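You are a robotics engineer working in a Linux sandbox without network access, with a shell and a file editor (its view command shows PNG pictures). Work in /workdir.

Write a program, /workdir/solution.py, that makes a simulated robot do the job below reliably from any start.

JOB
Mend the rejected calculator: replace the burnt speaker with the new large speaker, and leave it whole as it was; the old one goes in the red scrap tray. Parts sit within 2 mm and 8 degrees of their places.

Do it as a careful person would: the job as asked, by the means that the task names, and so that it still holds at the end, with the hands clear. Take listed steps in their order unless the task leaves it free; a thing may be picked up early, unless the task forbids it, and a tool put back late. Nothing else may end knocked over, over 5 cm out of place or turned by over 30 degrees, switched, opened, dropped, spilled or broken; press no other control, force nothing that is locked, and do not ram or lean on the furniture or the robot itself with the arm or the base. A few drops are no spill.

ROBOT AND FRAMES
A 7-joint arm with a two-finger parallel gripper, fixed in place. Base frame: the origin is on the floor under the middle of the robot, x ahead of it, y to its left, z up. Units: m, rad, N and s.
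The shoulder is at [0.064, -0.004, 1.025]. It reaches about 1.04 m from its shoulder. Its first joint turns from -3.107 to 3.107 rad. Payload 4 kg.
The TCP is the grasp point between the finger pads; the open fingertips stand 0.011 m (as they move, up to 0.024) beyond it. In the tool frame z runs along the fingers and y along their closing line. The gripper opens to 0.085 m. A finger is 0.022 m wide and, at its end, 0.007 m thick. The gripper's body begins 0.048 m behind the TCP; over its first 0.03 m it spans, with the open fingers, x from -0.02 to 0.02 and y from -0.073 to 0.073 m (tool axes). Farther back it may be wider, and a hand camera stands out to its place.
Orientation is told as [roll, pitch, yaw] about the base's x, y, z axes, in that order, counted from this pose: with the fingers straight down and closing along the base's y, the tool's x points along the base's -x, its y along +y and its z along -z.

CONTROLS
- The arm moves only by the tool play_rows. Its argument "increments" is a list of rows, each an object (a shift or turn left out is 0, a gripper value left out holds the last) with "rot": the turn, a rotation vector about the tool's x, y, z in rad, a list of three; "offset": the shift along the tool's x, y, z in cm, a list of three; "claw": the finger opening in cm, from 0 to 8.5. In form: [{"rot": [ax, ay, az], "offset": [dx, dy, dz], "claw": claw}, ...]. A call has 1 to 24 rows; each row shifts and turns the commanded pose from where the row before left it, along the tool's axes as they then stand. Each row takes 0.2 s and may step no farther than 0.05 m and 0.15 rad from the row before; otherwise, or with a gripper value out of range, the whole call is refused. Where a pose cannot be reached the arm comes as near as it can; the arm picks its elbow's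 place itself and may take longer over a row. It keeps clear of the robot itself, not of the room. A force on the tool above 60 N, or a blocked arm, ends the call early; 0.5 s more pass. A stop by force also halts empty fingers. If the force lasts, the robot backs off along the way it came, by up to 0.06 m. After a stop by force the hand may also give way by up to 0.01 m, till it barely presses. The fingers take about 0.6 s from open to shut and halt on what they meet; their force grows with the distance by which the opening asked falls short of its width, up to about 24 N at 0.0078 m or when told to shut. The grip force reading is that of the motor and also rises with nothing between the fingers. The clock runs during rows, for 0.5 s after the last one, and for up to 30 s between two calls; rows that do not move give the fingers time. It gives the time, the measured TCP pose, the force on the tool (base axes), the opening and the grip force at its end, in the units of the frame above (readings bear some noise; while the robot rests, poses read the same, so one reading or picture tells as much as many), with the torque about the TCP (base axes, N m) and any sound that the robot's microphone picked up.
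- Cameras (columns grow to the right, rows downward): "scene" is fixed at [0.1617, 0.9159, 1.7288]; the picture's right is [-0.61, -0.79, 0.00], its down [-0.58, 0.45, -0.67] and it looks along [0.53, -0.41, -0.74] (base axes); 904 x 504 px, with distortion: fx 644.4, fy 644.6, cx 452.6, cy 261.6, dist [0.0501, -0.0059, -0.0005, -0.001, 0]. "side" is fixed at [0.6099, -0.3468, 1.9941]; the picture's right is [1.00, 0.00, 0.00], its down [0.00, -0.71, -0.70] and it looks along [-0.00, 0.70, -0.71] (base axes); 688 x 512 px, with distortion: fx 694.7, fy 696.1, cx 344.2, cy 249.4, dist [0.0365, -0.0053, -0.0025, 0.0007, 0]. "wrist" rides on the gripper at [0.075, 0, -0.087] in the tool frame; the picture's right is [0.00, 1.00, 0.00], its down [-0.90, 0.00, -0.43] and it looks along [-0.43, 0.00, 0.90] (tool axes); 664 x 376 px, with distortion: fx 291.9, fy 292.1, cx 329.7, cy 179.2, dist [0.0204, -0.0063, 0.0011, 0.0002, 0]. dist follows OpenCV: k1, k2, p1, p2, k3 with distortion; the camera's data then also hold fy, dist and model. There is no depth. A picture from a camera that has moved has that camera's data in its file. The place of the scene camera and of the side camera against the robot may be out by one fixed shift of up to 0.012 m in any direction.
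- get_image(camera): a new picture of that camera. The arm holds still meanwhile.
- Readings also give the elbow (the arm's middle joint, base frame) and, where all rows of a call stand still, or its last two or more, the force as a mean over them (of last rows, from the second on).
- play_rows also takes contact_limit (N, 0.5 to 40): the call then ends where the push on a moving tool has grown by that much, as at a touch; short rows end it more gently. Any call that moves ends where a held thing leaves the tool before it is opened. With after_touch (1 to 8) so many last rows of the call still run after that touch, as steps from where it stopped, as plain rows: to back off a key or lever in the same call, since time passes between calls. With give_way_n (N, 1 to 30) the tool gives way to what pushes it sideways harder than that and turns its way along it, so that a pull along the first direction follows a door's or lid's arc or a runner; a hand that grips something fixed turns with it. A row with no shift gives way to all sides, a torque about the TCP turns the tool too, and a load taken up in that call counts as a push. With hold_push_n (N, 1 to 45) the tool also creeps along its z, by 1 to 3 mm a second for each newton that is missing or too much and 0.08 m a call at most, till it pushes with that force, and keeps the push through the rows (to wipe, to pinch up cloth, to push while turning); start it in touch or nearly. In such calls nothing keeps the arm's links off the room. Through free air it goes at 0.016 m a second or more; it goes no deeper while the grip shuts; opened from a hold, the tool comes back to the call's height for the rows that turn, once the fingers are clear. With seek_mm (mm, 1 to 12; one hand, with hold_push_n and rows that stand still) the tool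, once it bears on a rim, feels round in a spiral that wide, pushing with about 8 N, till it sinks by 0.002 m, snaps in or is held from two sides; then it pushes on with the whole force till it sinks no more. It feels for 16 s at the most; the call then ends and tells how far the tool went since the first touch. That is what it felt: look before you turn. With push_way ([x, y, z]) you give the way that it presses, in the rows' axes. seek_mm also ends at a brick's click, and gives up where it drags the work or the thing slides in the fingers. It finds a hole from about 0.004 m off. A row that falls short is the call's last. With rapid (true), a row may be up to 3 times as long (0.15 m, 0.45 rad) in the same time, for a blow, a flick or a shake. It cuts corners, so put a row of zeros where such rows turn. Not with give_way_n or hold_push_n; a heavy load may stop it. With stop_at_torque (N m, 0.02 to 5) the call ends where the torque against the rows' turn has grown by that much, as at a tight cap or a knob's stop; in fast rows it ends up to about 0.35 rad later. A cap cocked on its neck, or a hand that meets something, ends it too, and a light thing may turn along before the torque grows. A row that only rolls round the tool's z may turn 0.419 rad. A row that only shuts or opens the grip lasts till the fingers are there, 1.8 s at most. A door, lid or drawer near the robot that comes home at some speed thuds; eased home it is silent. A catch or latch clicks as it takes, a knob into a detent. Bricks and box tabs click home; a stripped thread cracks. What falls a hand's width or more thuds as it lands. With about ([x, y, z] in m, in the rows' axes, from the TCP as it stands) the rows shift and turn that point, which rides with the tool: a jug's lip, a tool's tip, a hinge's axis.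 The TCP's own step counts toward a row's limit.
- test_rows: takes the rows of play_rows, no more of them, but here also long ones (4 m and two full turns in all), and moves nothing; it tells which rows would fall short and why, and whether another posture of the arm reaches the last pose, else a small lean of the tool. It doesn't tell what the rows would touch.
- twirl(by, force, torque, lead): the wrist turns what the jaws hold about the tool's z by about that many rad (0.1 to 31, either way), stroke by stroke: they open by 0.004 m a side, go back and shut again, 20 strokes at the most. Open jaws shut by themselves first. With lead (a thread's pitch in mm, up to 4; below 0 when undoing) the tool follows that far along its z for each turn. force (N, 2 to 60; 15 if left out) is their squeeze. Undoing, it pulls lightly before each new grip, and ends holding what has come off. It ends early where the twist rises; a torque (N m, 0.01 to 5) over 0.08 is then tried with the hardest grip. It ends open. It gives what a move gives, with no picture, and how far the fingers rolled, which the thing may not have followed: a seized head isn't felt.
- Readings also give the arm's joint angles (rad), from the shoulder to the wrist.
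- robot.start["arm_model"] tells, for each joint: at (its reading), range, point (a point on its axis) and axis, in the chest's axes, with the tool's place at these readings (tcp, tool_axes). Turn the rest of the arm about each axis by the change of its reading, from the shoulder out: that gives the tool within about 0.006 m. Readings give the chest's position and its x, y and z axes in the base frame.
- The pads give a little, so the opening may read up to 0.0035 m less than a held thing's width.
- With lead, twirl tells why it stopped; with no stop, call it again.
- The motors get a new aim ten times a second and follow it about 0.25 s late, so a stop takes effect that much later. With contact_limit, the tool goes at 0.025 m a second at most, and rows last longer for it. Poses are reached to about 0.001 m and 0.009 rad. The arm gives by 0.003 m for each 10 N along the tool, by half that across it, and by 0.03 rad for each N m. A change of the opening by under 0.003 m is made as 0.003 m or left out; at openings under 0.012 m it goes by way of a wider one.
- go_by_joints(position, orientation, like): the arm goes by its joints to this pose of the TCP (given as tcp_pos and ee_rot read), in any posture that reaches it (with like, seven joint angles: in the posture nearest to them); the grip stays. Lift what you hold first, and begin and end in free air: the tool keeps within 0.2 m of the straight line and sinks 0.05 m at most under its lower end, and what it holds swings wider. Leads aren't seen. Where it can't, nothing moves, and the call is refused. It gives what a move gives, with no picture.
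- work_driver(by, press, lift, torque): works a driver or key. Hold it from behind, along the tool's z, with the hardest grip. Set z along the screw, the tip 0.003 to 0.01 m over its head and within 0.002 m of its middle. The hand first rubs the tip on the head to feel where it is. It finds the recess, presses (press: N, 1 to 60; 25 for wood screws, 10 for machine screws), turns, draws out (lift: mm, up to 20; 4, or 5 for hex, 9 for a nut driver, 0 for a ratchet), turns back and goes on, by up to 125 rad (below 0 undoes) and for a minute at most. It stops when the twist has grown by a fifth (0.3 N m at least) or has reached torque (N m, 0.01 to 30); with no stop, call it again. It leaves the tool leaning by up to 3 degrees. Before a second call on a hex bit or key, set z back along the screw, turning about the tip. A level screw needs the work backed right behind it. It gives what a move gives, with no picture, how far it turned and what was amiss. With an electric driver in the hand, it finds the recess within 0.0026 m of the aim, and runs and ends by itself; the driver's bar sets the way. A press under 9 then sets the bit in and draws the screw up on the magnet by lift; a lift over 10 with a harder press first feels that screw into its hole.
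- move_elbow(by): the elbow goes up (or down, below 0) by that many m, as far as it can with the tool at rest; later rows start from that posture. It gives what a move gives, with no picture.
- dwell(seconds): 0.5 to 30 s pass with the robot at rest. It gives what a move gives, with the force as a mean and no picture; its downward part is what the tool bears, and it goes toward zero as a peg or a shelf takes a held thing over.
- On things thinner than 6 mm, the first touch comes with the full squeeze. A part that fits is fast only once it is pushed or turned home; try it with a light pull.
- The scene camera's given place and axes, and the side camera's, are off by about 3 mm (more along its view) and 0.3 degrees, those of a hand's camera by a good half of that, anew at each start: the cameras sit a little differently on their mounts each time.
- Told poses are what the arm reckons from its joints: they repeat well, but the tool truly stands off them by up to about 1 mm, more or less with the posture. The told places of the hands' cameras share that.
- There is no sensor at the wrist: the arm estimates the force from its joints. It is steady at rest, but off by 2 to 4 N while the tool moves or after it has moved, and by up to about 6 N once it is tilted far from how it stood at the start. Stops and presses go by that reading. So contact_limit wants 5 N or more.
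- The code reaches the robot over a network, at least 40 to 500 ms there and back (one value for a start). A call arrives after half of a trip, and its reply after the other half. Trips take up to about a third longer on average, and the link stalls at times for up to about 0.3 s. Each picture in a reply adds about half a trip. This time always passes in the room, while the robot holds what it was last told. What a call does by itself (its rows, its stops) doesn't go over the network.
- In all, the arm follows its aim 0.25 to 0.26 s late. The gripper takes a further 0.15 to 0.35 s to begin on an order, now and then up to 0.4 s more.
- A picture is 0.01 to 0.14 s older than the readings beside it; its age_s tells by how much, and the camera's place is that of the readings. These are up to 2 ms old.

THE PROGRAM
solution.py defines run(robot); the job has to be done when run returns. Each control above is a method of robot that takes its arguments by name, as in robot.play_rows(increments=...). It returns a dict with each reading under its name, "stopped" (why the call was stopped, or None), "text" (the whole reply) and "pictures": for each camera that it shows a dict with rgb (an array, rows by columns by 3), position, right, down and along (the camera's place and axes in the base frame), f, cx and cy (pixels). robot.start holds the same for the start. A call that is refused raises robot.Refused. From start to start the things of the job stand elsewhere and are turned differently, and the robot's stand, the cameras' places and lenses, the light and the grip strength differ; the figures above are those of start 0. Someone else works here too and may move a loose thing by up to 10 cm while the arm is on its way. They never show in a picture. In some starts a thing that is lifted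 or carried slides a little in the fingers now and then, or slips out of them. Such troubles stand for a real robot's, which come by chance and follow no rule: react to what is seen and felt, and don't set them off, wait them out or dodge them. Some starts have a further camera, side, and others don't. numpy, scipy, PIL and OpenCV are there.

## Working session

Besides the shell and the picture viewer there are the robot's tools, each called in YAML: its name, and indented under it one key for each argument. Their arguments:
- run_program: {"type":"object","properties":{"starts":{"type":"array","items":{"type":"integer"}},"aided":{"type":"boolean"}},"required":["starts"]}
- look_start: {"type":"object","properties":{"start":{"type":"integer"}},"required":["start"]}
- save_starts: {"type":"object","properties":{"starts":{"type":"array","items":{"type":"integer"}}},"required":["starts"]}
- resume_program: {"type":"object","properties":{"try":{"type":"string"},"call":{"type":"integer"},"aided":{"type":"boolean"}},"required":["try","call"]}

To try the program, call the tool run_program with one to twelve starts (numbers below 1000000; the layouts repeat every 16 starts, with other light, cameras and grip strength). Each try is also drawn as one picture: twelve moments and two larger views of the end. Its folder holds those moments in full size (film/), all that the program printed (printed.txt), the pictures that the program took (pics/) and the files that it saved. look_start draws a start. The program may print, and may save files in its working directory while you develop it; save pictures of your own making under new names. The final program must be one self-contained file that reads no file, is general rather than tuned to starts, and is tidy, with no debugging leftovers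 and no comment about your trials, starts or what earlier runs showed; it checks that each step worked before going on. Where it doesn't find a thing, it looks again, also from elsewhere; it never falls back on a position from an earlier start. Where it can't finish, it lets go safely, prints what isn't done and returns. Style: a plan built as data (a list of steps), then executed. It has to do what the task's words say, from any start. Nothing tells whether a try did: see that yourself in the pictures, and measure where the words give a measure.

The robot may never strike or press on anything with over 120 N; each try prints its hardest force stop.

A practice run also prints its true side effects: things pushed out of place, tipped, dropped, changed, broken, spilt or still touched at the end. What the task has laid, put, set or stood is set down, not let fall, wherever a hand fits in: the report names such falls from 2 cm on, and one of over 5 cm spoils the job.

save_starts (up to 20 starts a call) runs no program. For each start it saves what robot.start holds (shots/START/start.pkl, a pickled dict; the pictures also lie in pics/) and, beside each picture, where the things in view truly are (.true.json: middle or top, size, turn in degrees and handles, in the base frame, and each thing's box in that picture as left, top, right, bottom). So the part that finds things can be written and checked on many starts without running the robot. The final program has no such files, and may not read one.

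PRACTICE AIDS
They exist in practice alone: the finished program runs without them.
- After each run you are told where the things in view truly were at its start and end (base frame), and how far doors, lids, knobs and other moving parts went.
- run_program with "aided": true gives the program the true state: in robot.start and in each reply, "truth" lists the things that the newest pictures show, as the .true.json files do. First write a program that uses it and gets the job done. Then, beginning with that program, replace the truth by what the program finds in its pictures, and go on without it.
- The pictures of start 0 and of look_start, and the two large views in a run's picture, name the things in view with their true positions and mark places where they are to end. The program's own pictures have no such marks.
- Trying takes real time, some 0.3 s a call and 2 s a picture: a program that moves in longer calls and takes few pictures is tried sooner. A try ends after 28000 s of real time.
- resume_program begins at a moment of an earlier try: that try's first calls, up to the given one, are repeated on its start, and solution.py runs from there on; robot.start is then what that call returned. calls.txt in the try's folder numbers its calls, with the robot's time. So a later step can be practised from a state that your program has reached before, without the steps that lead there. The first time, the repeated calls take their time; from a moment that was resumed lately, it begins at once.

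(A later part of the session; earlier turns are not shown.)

```bash
cd /workdir && cat dev/mont.py; ls runs/012_start7; cat runs/012_start7/printed.txt | cut -c1-170
```

```text
import sys,pickle,cv2,numpy as np
d=sys.argv[1]; names=sys.argv[2].split(','); cols=int(sys.argv[3]) if len(sys.argv)>3 else 3; sc=float(sys.argv[4]) if len(sys.argv)>4 else 1
ims=[]
for n in names:
    r=pickle.load(open(f'{d}/{n}.pkl','rb'))
    p=list(r['pictures'].values())[0] if 'pictures' in r else r
    im=cv2.resize(p['rgb'][:,:,::-1],(int(664*sc),int(376*sc)),interpolation=cv2.INTER_CUBIC)
    cv2.putText(im,n,(5,20),0,0.7,(0,255,255),2); ims.append(im)
while len(ims)%cols: ims.append(ims[0]*0)
cv2.imwrite('/workdir/pics/z.png',np.vstack([np.hstack(ims[i:i+cols]) for i in range(0,len(ims),cols)]))
B0.pkl
B1.pkl
B2.pkl
B3.pkl
B4.pkl
B5.pkl
B6.pkl
B7.pkl
B8.pkl
B9.pkl
H0.pkl
H1.pkl
H2.pkl
H3.pkl
H4.pkl
H5.pkl
H6.pkl
H7.pkl
H8.pkl
H9.pkl
N0.pkl
N1.pkl
N2.pkl
N3.pkl
N4.pkl
O0.pkl
O1.pkl
O2.pkl
O3.pkl
O4.pkl
R0.pkl
R1.pkl
R2.pkl
R3.pkl
R4.pkl
R5.pkl
R6.pkl
R7.pkl
R8.pkl
R9.pkl
c0.pkl
c1.pkl
c2.pkl
calls.txt
film
film.png
pics
printed.txt
s0.pkl
s1.pkl
s2.pkl
solution.py
start q7 [-0.113, 0.267, -0.485, 1.567, 0.129, 1.337, 2.754]
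  1   3.7 go           21.4  -20.4 1000.5 F(-0.1,-0.0,-0.3) op 85.3 0.1     C(0,0,783,y0,t0)
2 pic s0  C(0,0,783,y0,t0)
  3   5.9 go         -199.1  -61.0  999.5 F(0.8,0.4,-0.2) op 85.3 0.1     C(0,0,783,y0,t0)
4 pic s1  C(0,0,783,y0,t0)
  5   9.8 go          199.5  -39.5 1000.5 F(0.5,0.4,-0.6) op 85.3 0.0     C(0,0,783,y0,t0)
6 pic s2  C(0,0,783,y0,t0)
  7  12.1 go           -0.8    0.1  869.8 F(0.6,-0.2,-1.2) op 85.3 0.0     C(0,0,783,y0,t0)
8 pic c0  C(0,0,783,y0,t0)
  9  16.2 go            1.3  -20.6  860.8 F(-1.6,0.3,0.8) op 85.3 0.2     C(0,0,783,y0,t0)
10 pic c1  C(0,0,783,y0,t0)
 11  19.7 go            0.4   -0.3  869.4 F(-0.4,-1.0,0.7) op 85.3 0.0     C(0,0,783,y0,t0)
12 pic c2  C(0,0,783,y0,t0)
 13  25.1 go            0.9   -0.4  850.0 F(-0.5,0.1,-0.4) op 28.4 0.0     C(0,0,783,y0,t0) H(0,0,804,y0,t0)
14 pic H0  C(0,0,783,y0,t0) H(0,0,804,y0,t0)
 15  26.8 go            0.8   -0.8  823.9 F(0.8,-0.1,1.7) op 28.4 0.0     C(0,0,783,y0,t0) H(0,0,804,y0,t0)
 16  28.2 claw0         0.8   -0.5  824.1 F(1.0,0.7,1.8) op 11.9 40.6     C(-1,-1,783,y0,t0) H(-1,-1,804,y0,t0)
17 pic H1  C(-1,-1,783,y0,t0) H(-1,-1,804,y0,t0)
 18  29.5 side          1.5    0.8  824.2 F(1.1,-16.9,6.4) op 11.9 40.8     C(0,0,783,y0,t0) H(0,0,804,y0,t0)
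 19  30.4 pull          1.4    0.8  824.3 F(1.0,-15.4,3.6) op 11.9 41.3     C(0,0,783,y0,t0) H(0,0,804,y0,t0)
 20  31.2 pull          1.0    1.3  826.2 F(1.3,-12.7,2.5) op 11.9 40.6   pop  C(0,0,783,y0,t0) H(-1,1,806,y0,t1)
 21  32.0 go            1.3   -0.2  828.1 F(-1.3,0.5,0.0) op 11.9 40.8     C(0,0,783,y0,t0) H(0,0,808,y0,t1)
 22  33.3 go            0.7   -1.0  853.2 F(0.1,0.9,-0.6) op 11.9 40.9     C(0,0,783,y0,t0) H(-1,-1,833,y0,t0)
23 pic H2  C(0,0,783,y0,t0) H(-1,-1,833,y0,t0)
 24  34.4 go            1.0   -0.6  844.5 F(0.7,-0.1,1.0) op 11.9 40.8     C(0,0,783,y0,t0) H(-1,-1,825,y0,t0)
 25  37.4 carry      -145.0  -61.0  844.9 F(-0.2,0.4,0.1) op 11.9 41.0     C(0,0,783,y0,t0) H(-145,-60,825,y-90,t1)
 26  38.7 go         -145.1  -60.8  797.3 F(0.6,-0.5,0.6) op 11.9 40.2     C(0,0,783,y0,t0) H(-145,-60,777,y-90,t0)
27 pic H3  C(0,0,783,y0,t0) H(-145,-60,777,y-90,t0)
 28  40.3 set        -145.2  -60.3  788.0 F(0.6,-3.7,7.3) op 11.9 41.2     C(0,0,783,y0,t0) H(-146,-59,768,y-90,t0)
 29  41.2 go         -145.1  -60.8  788.1 F(0.1,-1.2,4.2) op 11.9 40.7     C(0,0,783,y0,t0) H(-145,-60,768,y-90,t0)
 30  42.4 claw28     -144.9  -60.7  786.9 F(0.2,-0.5,1.4) op 27.5 0.0     C(0,0,783,y0,t0) H(-145,-60,768,y-90,t0)
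 31  43.5 go         -144.2  -61.5  843.8 F(0.8,-0.8,0.4) op 27.5 0.1     C(0,0,783,y0,t0) H(-145,-60,768,y-90,t0)
32 pic H4  C(0,0,783,y0,t0) H(-145,-60,768,y-90,t0)
 33  46.9 go            1.1   -0.9  848.9 F(0.2,0.4,-0.1) op 27.5 0.0     C(0,0,783,y0,t0) B(0,0,791,y0,t0)
34 pic B0  C(0,0,783,y0,t0) B(0,0,791,y0,t0)
 35  48.8 go            0.8   -0.8  812.7 F(-0.6,0.2,1.3) op 27.5 0.0     C(0,0,783,y0,t0) B(0,0,791,y0,t0)
 36  50.1 claw0         0.8   -0.6  813.0 F(-0.0,0.7,1.2) op 15.9 40.8     C(-1,-1,783,y0,t0) B(-1,-1,791,y0,t0)
37 pic B1  C(-1,-1,783,y0,t0) B(-1,-1,791,y0,t0)
 38  51.4 side          1.1    0.6  812.8 F(1.5,-14.1,3.8) op 15.9 40.5     C(0,0,783,y0,t0) B(0,0,791,y0,t0)
 39  52.2 pull          1.0    0.7  812.9 F(1.1,-15.9,2.7) op 15.9 40.6     C(0,0,783,y0,t0) B(0,0,791,y0,t0)
 40  53.0 pull          1.0    0.7  812.9 F(0.9,-14.6,0.0) op 15.9 40.7     C(0,0,783,y0,t0) B(0,0,791,y0,t0)
 41  53.9 pull          0.7    1.3  815.2 F(2.4,-10.6,-1.1) op 15.9 41.0   pop  C(0,0,783,y0,t0) B(-1,1,793,y0,t0)
 42  54.8 go            0.9   -1.1  818.4 F(-0.3,-0.6,0.7) op 15.9 40.3     C(0,0,783,y0,t0) B(0,-1,797,y0,t1)
 43  56.0 go            0.7   -0.6  843.8 F(0.4,0.4,-1.7) op 15.9 40.8     C(0,0,783,y0,t0) B(-1,-1,822,y0,t1)
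44 pic B2  C(0,0,783,y0,t0) B(-1,-1,821,y0,t1)
 45  57.1 go            1.0   -0.7  844.0 F(0.1,0.0,-1.8) op 15.9 40.6     C(0,0,783,y0,t0) B(-1,-1,822,y0,t1)
 46  60.3 carry      -211.0  -67.5  843.7 F(-0.1,0.6,-0.9) op 15.9 40.9     C(0,0,783,y0,t0) B(-211,-67,822,y-90,t1)
 47  61.5 go         -210.9  -67.4  796.5 F(-0.4,0.4,1.1) op 15.9 41.0     C(0,0,783,y0,t0) B(-211,-66,775,y-90,t1)
48 pic B3  C(0,0,783,y0,t0) B(-211,-66,775,y-90,t1)
 49  63.2 set        -211.0  -66.0  786.8 F(1.7,-2.5,6.5) op 15.9 40.9     C(0,0,783,y0,t0) B(-211,-66,765,y-90,t0)
 50  64.1 go         -211.1  -66.8  786.8 F(0.7,-0.6,2.5) op 15.9 40.7     C(0,0,783,y0,t0) B(-211,-66,765,y-90,t1)
 51  65.4 claw28     -210.6  -66.9  785.6 F(0.4,1.6,0.0) op 27.5 0.1     C(0,0,783,y0,t0) B(-211,-66,765,y-90,t0)
 52  66.6 go         -211.0  -67.0  844.5 F(-0.2,0.4,0.5) op 27.5 0.0     C(0,0,783,y0,t0) B(-211,-66,765,y-90,t0)
53 pic B4  C(0,0,783,y0,t0) B(-211,-66,765,y-90,t0)
 54  70.0 go            1.2   -1.2  848.7 F(0.1,0.5,0.2) op 38.9 0.0     C(0,0,783,y0,t0)
55 pic R0  C(0,0,783,y0,t0) R(0,0,779,y0,t0)
 56  72.3 go            1.1   -0.6  798.7 F(-0.1,0.8,0.5) op 38.9 0.1     C(-1,-1,783,y0,t0) R(-1,-1,779,y0,t0)
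 57  73.5 claw0         1.2   -0.6  798.6 F(-0.1,0.7,0.6) op 28.1 40.7     C(-1,-1,783,y0,t0) R(-1,-1,779,y0,t0)
58 pic R1  C(-1,-1,783,y0,t0) R(-1,-1,779,y0,t0)
 59  74.8 side          1.1    0.4  798.5 F(1.8,-16.2,5.1) op 28.1 41.2     C(0,0,783,y0,t0) R(0,0,780,y0,t0)
 60  75.7 pull          1.1    0.4  798.6 F(1.6,-14.9,2.6) op 28.1 40.9     C(0,0,783,y0,t0) R(0,0,780,y0,t0)
 61  76.5 pull          1.1    0.5  798.8 F(1.6,-13.2,0.1) op 28.1 40.7     C(0,0,783,y0,t0) R(0,0,780,y0,t0)
 62  77.4 pull          1.1    1.1  801.3 F(0.3,-10.2,-0.8) op 28.1 40.7   pop  C(0,0,783,y0,t0) R(-1,1,782,y0,t1)
 63  78.3 go            1.3   -0.5  804.7 F(-0.5,0.9,0.4) op 28.1 41.5     C(0,0,783,y0,t0) R(1,-1,786,y0,t0)
 64  79.5 go            0.2   -1.2  828.3 F(-0.0,1.0,-0.3) op 28.1 40.9     C(0,0,783,y0,t0) R(-1,-1,809,y0,t0)
65 pic R2  C(0,0,783,y0,t0) R(0,-1,810,y0,t0)
 66  80.7 go            0.6   -0.7  844.3 F(-0.4,-0.1,1.1) op 28.1 41.2     C(0,0,783,y0,t0) R(-1,-1,825,y0,t0)
 67  83.9 carry      -263.3  -83.3  844.0 F(-0.4,0.1,0.7) op 28.1 40.3     C(0,0,783,y0,t0) R(-264,-83,825,y-90,t0)
 68  85.3 go         -262.8  -82.9  794.7 F(-0.6,-0.6,0.1) op 28.1 40.7     C(0,0,783,y0,t0) R(-263,-82,776,y-90,t0)
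69 pic R3  C(0,0,783,y0,t0) R(-263,-82,775,y-90,t0)
 70  87.1 set        -262.6  -82.9  783.9 F(0.8,-3.0,6.4) op 28.1 40.7     C(0,0,783,y0,t0) R(-263,-82,765,y-90,t0)
 71  88.0 go         -262.7  -82.8  783.9 F(0.1,-2.0,4.7) op 28.1 40.7     C(0,0,783,y0,t0) R(-263,-82,765,y-90,t0)
 72  89.2 claw39     -263.3  -83.1  782.5 F(-0.4,-0.7,2.0) op 38.9 0.0     C(0,0,783,y0,t0) R(-263,-82,765,y-90,t0)
 73  90.3 go         -262.4  -82.9  843.7 F(0.1,0.0,-1.3) op 38.9 0.1     C(0,0,783,y0,t0) R(-263,-82,765,y-90,t0)
74 pic R4  C(0,0,783,y0,t0) R(-263,-82,765,y-90,t0)
 75  93.6 go            1.1   -0.8  844.0 F(-0.8,0.7,0.5) op 29.6 0.0     C(0,0,783,y0,t0) N(166,-71,767,y159,t0) T(187,52,772,y-4,t0)
76 pic O0  C(0,0,783,y0,t0) O(0,0,777,y0,t0) N(166,-71,767,y159,t0) T(187,52,772,y-4,t0)
 77  95.7 go            1.1   -0.8  797.4 F(-0.3,-0.0,0.8) op 29.6 0.0     C(0,0,783,y0,t0) O(0,0,777,y0,t0) N(166,-71,767,y159,t0) T(187,52,772,y-4,t0)
 78  97.1 claw0         1.1   -0.5  798.2 F(0.5,0.6,2.1) op 18.0 40.4     C(0,0,783,y0,t0) O(1,-1,777,y0,t0) N(166,-71,767,y159,t0) T(187,52,772,y-4,t0)
79 pic O1  C(0,0,783,y0,t0) O(1,-1,777,y0,t0) N(166,-71,767,y159,t0) T(187,52,772,y-4,t0)
 80  98.8 go            0.6   -0.8  844.1 F(0.7,0.0,-0.2) op 18.0 40.7     C(1,-1,783,y0,t0) O(0,-1,823,y0,t0) N(166,-71,767,y159,t0) T(187,52,772,y-4,t0)
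81 pic O2  C(1,-1,783,y0,t0) O(0,-1,823,y0,t0) N(166,-71,767,y159,t0) T(187,52,772,y-4,t0)
 82 101.3 carry       188.7   50.9  843.9 F(-0.8,0.4,0.7) op 18.0 40.5     C(1,-1,783,y0,t0) O(189,54,823,y0,t10) N(166,-71,767,y159,t0) T(187,52,772,y-4,t0)
83 pic O3  C(1,-1,783,y0,t0) O(189,54,823,y0,t10) N(166,-71,767,y159,t0) T(187,52,772,y-4,t0)
 84 102.4 go          188.5   50.9  844.1 F(-0.4,0.7,1.0) op 18.0 40.6     C(1,-1,783,y0,t0) O(189,54,823,y0,t10) N(166,-71,767,y159,t0) T(187,52,772,y-4,t0)
 85 103.7 go          188.2   50.8  798.4 F(0.6,-0.2,1.6) op 18.0 40.5     C(1,-1,783,y0,t0) O(189,54,778,y0,t10) N(166,-71,767,y159,t0) T(187,52,772,y-4,t0)
 86 105.2 go          188.6   51.0  794.7 F(-0.2,0.1,2.7) op 18.0 40.8 stopped in row 5: the force on the tool changed by as much as was aske    C(1,-1,783,y0,t0) O(189,5
 87 106.5 claw30      188.5   50.9  794.6 F(-0.1,0.3,2.2) op 30.4 0.0     C(1,-1,783,y0,t0) O(188,54,771,y0,t0) N(166,-71,767,y159,t0) T(187,52,772,y-4,t0)
 88 107.5 go          188.0   50.6  844.7 F(0.6,0.6,1.2) op 30.4 0.2     C(1,-1,783,y0,t0) O(188,54,771,y0,t0) N(166,-71,767,y159,t0) T(187,52,772,y-4,t0)
89 pic O4  C(1,-1,783,y0,t0) O(188,54,771,y0,t0) N(166,-71,767,y159,t0) T(187,52,772,y-4,t0)
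 90 109.5 go          167.2  -71.8  860.8 F(0.9,1.5,1.1) op 30.4 0.2     C(1,-1,783,y0,t0) O(188,54,771,y0,t0) N(166,-71,767,y159,t0) T(187,52,772,y-4,t0)
91 pic N0  C(1,-1,783,y0,t0) O(188,54,771,y0,t0) N(166,-71,767,y159,t0) T(187,52,772,y-4,t0)
 92 110.8 go          167.5  -72.9  824.8 F(-0.6,0.6,0.7) op 30.4 0.0     C(1,-1,783,y0,t0) O(188,54,771,y0,t0) N(166,-71,767,y159,t0) T(187,52,772,y-4,t0)
93 pic N1  C(1,-1,783,y0,t0) O(188,54,771,y0,t0) N(166,-71,767,y159,t0) T(187,52,772,y-4,t0)
 94 112.0 go          167.4  -72.6  825.6 F(-0.4,0.6,1.2) op 30.4 0.0     C(1,-1,783,y0,t0) O(188,54,771,y0,t0) N(166,-71,767,y159,t0) T(187,52,772,y-4,t0)
 95 113.6 go          166.9  -71.9  788.2 F(-0.6,0.2,2.5) op 30.4 0.0     C(1,-1,783,y0,t0) O(188,54,771,y0,t0) N(166,-71,767,y159,t0) T(187,52,772,y-4,t0)
 96 114.9 claw0       167.1  -71.9  789.0 F(-0.1,0.6,3.2) op 18.0 40.4     C(1,-1,783,y0,t0) O(188,54,771,y0,t0) N(166,-71,767,y159,t1) T(187,52,772,y-4,t0)
97 pic N2  C(1,-1,783,y0,t0) O(188,54,771,y0,t0) N(166,-71,767,y159,t1) T(187,52,772,y-4,t0)
 98 116.4 go          167.5  -72.2  845.7 F(0.3,-0.6,0.0) op 18.0 40.6     C(1,-1,783,y0,t0) O(188,54,771,y0,t0) N(167,-72,824,y159,t1) T(187,52,772,y-4,t0)
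 99 118.4 carry         1.5   -0.9  844.8 F(0.7,-1.0,1.5) op 18.0 40.9     C(1,-1,783,y0,t0) O(188,54,771,y0,t0) N(1,-1,823,y159,t1) T(187,52,772,y-4,t0)
100 119.9 go            1.2   -0.9  812.2 F(0.2,1.2,0.3) op 18.0 40.9     C(1,-1,783,y0,t0) O(188,54,771,y0,t0) N(0,-1,791,y159,t1) T(187,52,772,y-4,t0)
101 pic N3  C(1,-1,783,y0,t0) N(0,-1,791,y159,t1) T(187,52,772,y-4,t0)
102 122.0 go            1.4    0.0  798.7 F(0.9,-1.9,6.7) op 18.0 40.5     C(1,-1,783,y0,t0) N(0,0,777,y159,t1) T(187,52,772,y-4,t0)
103 122.8 go            1.3   -0.9  799.0 F(0.9,0.9,1.9) op 18.0 40.9     C(1,-1,783,y0,t0) N(0,-1,777,y159,t1) T(187,52,772,y-4,t0)
104 124.1 claw30        1.4   -0.8  798.9 F(1.3,1.0,1.3) op 30.4 0.0     C(1,-1,783,y0,t0) N(1,-1,777,y159,t0) T(187,52,772,y-4,t0)
105 125.3 go            1.5   -1.2  845.2 F(-0.6,0.4,0.1) op 30.4 0.0     C(1,-1,783,y0,t0) N(1,-1,777,y159,t0) T(187,52,772,y-4,t0)
106 pic N4  C(1,-1,783,y0,t0) O(188,54,771,y0,t0) N(1,-1,777,y159,t0) T(187,52,772,y-4,t0)
107 128.5 go         -262.4  -82.2  845.3 F(0.8,-0.4,0.9) op 39.7 0.1     C(1,-1,783,y0,t0)
108 pic R5  C(1,-1,783,y0,t0) R(-263,-82,765,y-90,t0)
109 129.6 go         -262.0  -82.8  820.6 F(1.0,1.3,0.2) op 39.7 0.1     C(1,-1,783,y0,t0) R(-263,-82,765,y-90,t0)
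110 pic R6  C(1,-1,783,y0,t0) R(-263,-82,765,y-90,t0)
111 130.7 go         -261.9  -82.9  819.9 F(1.2,1.2,0.1) op 39.7 0.1     C(1,-1,783,y0,t0) R(-263,-82,765,y-90,t0)
112 132.3 go         -261.5  -83.0  785.6 F(-0.1,1.2,1.0) op 39.7 0.0     C(1,-1,783,y0,t0) R(-263,-82,765,y-90,t0)
113 133.6 claw0      -261.6  -83.0  785.8 F(-0.4,1.2,1.2) op 28.1 40.6     C(1,-1,783,y0,t0) R(-262,-82,765,y-90,t0)
114 134.9 go         -261.5  -82.9  844.6 F(0.4,-0.1,-0.8) op 28.1 41.0     C(1,-1,783,y0,t0) R(-262,-82,824,y-90,t0)
115 138.1 carry         1.7   -0.8  844.5 F(0.1,-0.6,1.0) op 28.1 40.6     C(1,-1,783,y0,t0) R(0,-1,824,y0,t1)
116 139.5 go            1.3   -0.7  813.0 F(1.2,-0.1,0.1) op 28.1 41.1     C(1,-1,783,y0,t0) R(1,-1,793,y0,t1)
117 pic R7  C(1,-1,783,y0,t0) R(0,-1,792,y0,t1)
118 141.6 insert        1.2   -0.4  801.2 F(-0.2,-1.3,7.4) op 28.1 40.6     C(1,-1,783,y0,t0) R(0,0,781,y0,t1)
119 pic R8  C(1,-1,783,y0,t0) R(0,0,781,y0,t1)
120 142.9 press         1.3   -0.1  801.0 F(0.0,-4.5,13.8) op 28.1 40.5     C(0,0,783,y0,t0) R(0,0,780,y0,t1)
121 143.7 press         1.3   -0.1  800.1 F(0.6,-4.6,15.5) op 28.1 40.4   snap  C(0,0,783,y0,t0) R(0,0,779,y0,t1)
122 144.8 go            1.3   -0.4  800.1 F(-0.4,2.2,2.6) op 28.1 40.2     C(0,0,783,y0,t0) R(0,0,779,y0,t0)
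123 146.0 claw39        1.3   -0.6  798.8 F(0.2,-0.1,0.8) op 38.9 0.0     C(1,-1,783,y0,t0) R(1,-1,779,y0,t0)
124 147.1 go            1.5   -0.8  844.7 F(-0.3,1.4,-0.2) op 38.9 0.1     C(1,-1,783,y0,t0) R(1,-1,779,y0,t0)
125 pic R9  C(1,-1,783,y0,t0) R(1,-1,779,y0,t0)
126 150.3 go         -210.5  -67.0  844.4 F(0.6,-0.2,0.0) op 27.5 0.1     C(1,-1,783,y0,t0)
127 pic B5  C(1,-1,783,y0,t0) B(-211,-66,765,y-90,t0)
128 151.6 go         -208.6  -67.3  819.7 F(0.1,-0.6,-0.3) op 27.5 0.2     C(1,-1,783,y0,t0) B(-211,-66,765,y-90,t0)
129 pic B6  C(1,-1,783,y0,t0) B(-211,-66,765,y-90,t0)
130 152.7 go         -208.7  -67.4  819.7 F(0.0,-0.3,0.2) op 27.5 0.1     C(1,-1,783,y0,t0) B(-211,-66,765,y-90,t0)
131 154.3 go         -209.6  -67.0  787.3 F(1.1,1.5,0.6) op 27.5 0.1     C(1,-1,783,y0,t0) B(-211,-66,765,y-90,t0)
132 155.5 claw0      -209.7  -67.0  787.6 F(1.0,1.7,0.3) op 15.9 41.0     C(1,-1,783,y0,t0) B(-210,-66,765,y-90,t1)
133 156.8 go         -208.9  -67.6  845.4 F(0.6,-0.4,1.0) op 15.9 40.9     C(1,-1,783,y0,t0) B(-209,-66,823,y-90,t1)
134 159.8 carry         1.5   -0.6  844.6 F(-1.1,1.2,0.0) op 15.9 41.1     C(1,-1,783,y0,t0) B(0,-1,822,y0,t1)
135 161.1 go            1.8   -0.3  826.7 F(0.4,0.9,1.2) op 15.9 41.2     C(1,-1,783,y0,t0) B(0,0,804,y0,t1)
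136 pic B7  C(1,-1,783,y0,t0) B(0,0,804,y0,t1)
137 163.2 insert        1.1   -0.6  814.6 F(-0.1,0.2,7.0) op 15.9 41.0     C(1,-1,783,y0,t0) B(0,0,792,y0,t0)
138 pic B8  C(1,-1,783,y0,t0) B(0,0,792,y0,t0)
139 164.4 press         1.2   -0.4  814.3 F(0.0,-3.7,14.8) op 15.9 41.2     C(1,-1,783,y0,t0) B(0,0,792,y0,t0)
140 165.4 press         1.6    0.1  813.3 F(0.6,-3.5,16.5) op 15.9 40.8   snap  C(0,0,783,y0,t0) B(0,0,791,y0,t0)
141 166.4 go            1.6   -0.5  813.3 F(0.2,-0.4,2.3) op 15.9 40.5     C(1,-1,783,y0,t0) B(1,-1,791,y0,t0)
142 167.7 claw28        1.6   -0.5  813.2 F(0.4,0.3,1.2) op 28.1 0.1     C(1,-1,783,y0,t0) B(1,-1,791,y0,t0)
143 168.5 go            1.3   -0.8  844.3 F(0.4,0.4,0.7) op 27.5 0.0     C(1,-1,783,y0,t0) B(1,-1,791,y0,t0)
144 pic B9  C(1,-1,783,y0,t0) B(1,-1,791,y0,t0)
145 171.8 go         -144.0  -60.2  845.2 F(1.8,1.2,-0.1) op 27.5 0.0     C(1,-1,783,y0,t0) H(-145,-60,768,y-90,t0)
146 pic H5  C(1,-1,783,y0,t0) H(-145,-60,768,y-90,t0)
147 172.9 go         -143.5  -60.0  820.2 F(-0.4,-0.1,0.4) op 28.1 0.1     C(1,-1,783,y0,t0) H(-145,-60,768,y-90,t0)
148 pic H6  C(1,-1,783,y0,t0) H(-145,-60,768,y-90,t0)
149 173.9 go         -143.4  -60.4  819.7 F(-0.3,-0.1,0.6) op 28.1 0.1     C(1,-1,783,y0,t0) H(-145,-60,768,y-90,t0)
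150 175.6 go         -143.2  -61.3  788.1 F(-0.1,0.6,1.4) op 27.5 0.0     C(1,-1,783,y0,t0) H(-145,-60,768,y-90,t0)
151 177.0 claw0      -143.3  -61.2  788.5 F(0.4,0.6,1.2) op 11.9 41.0     C(1,-1,783,y0,t0) H(-144,-60,768,y-90,t0)
152 178.3 go         -143.0  -61.9  844.6 F(1.1,0.6,-0.2) op 11.9 40.6     C(1,-1,783,y0,t0) H(-144,-60,824,y-90,t0)
153 181.3 carry         2.1   -0.6  845.4 F(-0.6,0.8,0.3) op 11.9 40.5     C(1,-1,783,y0,t0) H(1,-1,825,y0,t0)
154 182.4 go            1.6   -0.6  836.7 F(-0.0,1.1,1.0) op 11.9 40.9     C(1,-1,783,y0,t0) H(-1,-1,817,y0,t0)
155 pic H7  C(1,-1,783,y0,t0) H(-1,-1,817,y0,t0)
156 184.4 insert        1.6   -0.5  825.4 F(0.1,-0.7,5.7) op 11.9 41.0     C(1,-1,783,y0,t0) H(-1,-1,805,y0,t0)
157 pic H8  C(1,-1,783,y0,t0) H(-1,-1,805,y0,t0)
158 185.7 press         1.7    0.0  825.2 F(0.4,-3.7,13.1) op 11.9 41.0     C(1,-1,783,y0,t0) H(0,0,805,y0,t0)
159 186.5 press         1.7    0.0  825.1 F(1.0,-4.5,16.2) op 11.9 40.8     C(0,0,783,y0,t0) H(0,0,805,y0,t0)
160 187.4 press         1.8    0.1  824.2 F(0.8,-6.0,18.5) op 11.9 40.5   snap  C(0,0,783,y0,t0) H(0,0,804,y0,t0)
161 189.2 go            1.2   -0.5  824.5 F(0.8,1.3,-0.1) op 11.9 41.2     C(-1,-1,783,y0,t0) H(-1,-1,804,y0,t0)
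162 190.6 claw28        0.7   -1.1  824.5 F(-0.6,-0.7,0.7) op 27.5 0.2     C(-1,-1,783,y0,t0) H(-1,-1,804,y0,t0)
163 191.4 go            1.0   -1.8  843.5 F(-0.0,0.6,-0.6) op 27.5 0.0     C(-1,-1,783,y0,t0) H(-1,-1,804,y0,t0)
164 pic H9  C(-1,-1,783,y0,t0) H(-1,-1,804,y0,t0)
DONE
```

View /workdir/start0/pics/000_scene.png

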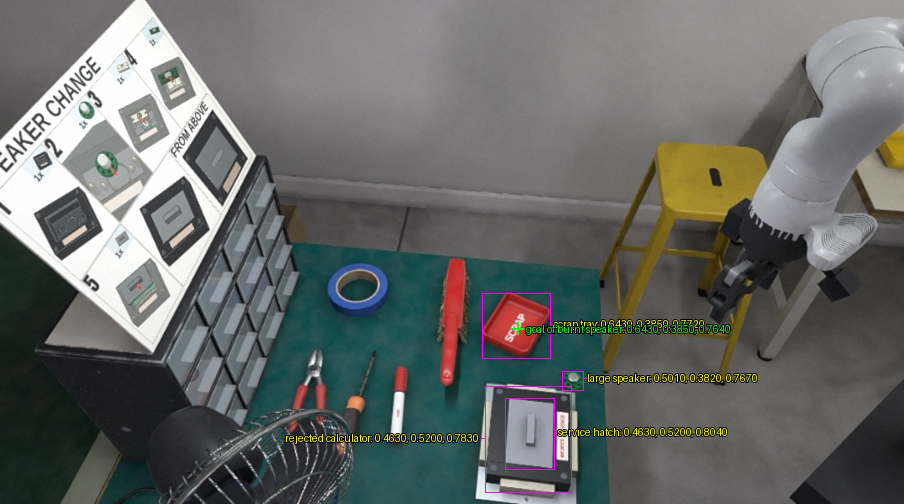

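```bash
cd /workdir && python3 dev/mont.py runs/012_start7 s0,s1,s2,c0,c1,c2,H0,B0,R0,O0,O3,N0 3 1 && cp pics/z.png pics/z1.png && python3 dev/mont.py runs/012_start7 N1,N3,N4,R5,R6,R7,B5,B6,B7,H5,H6,H7 3 1
```

```text
(no output)
```

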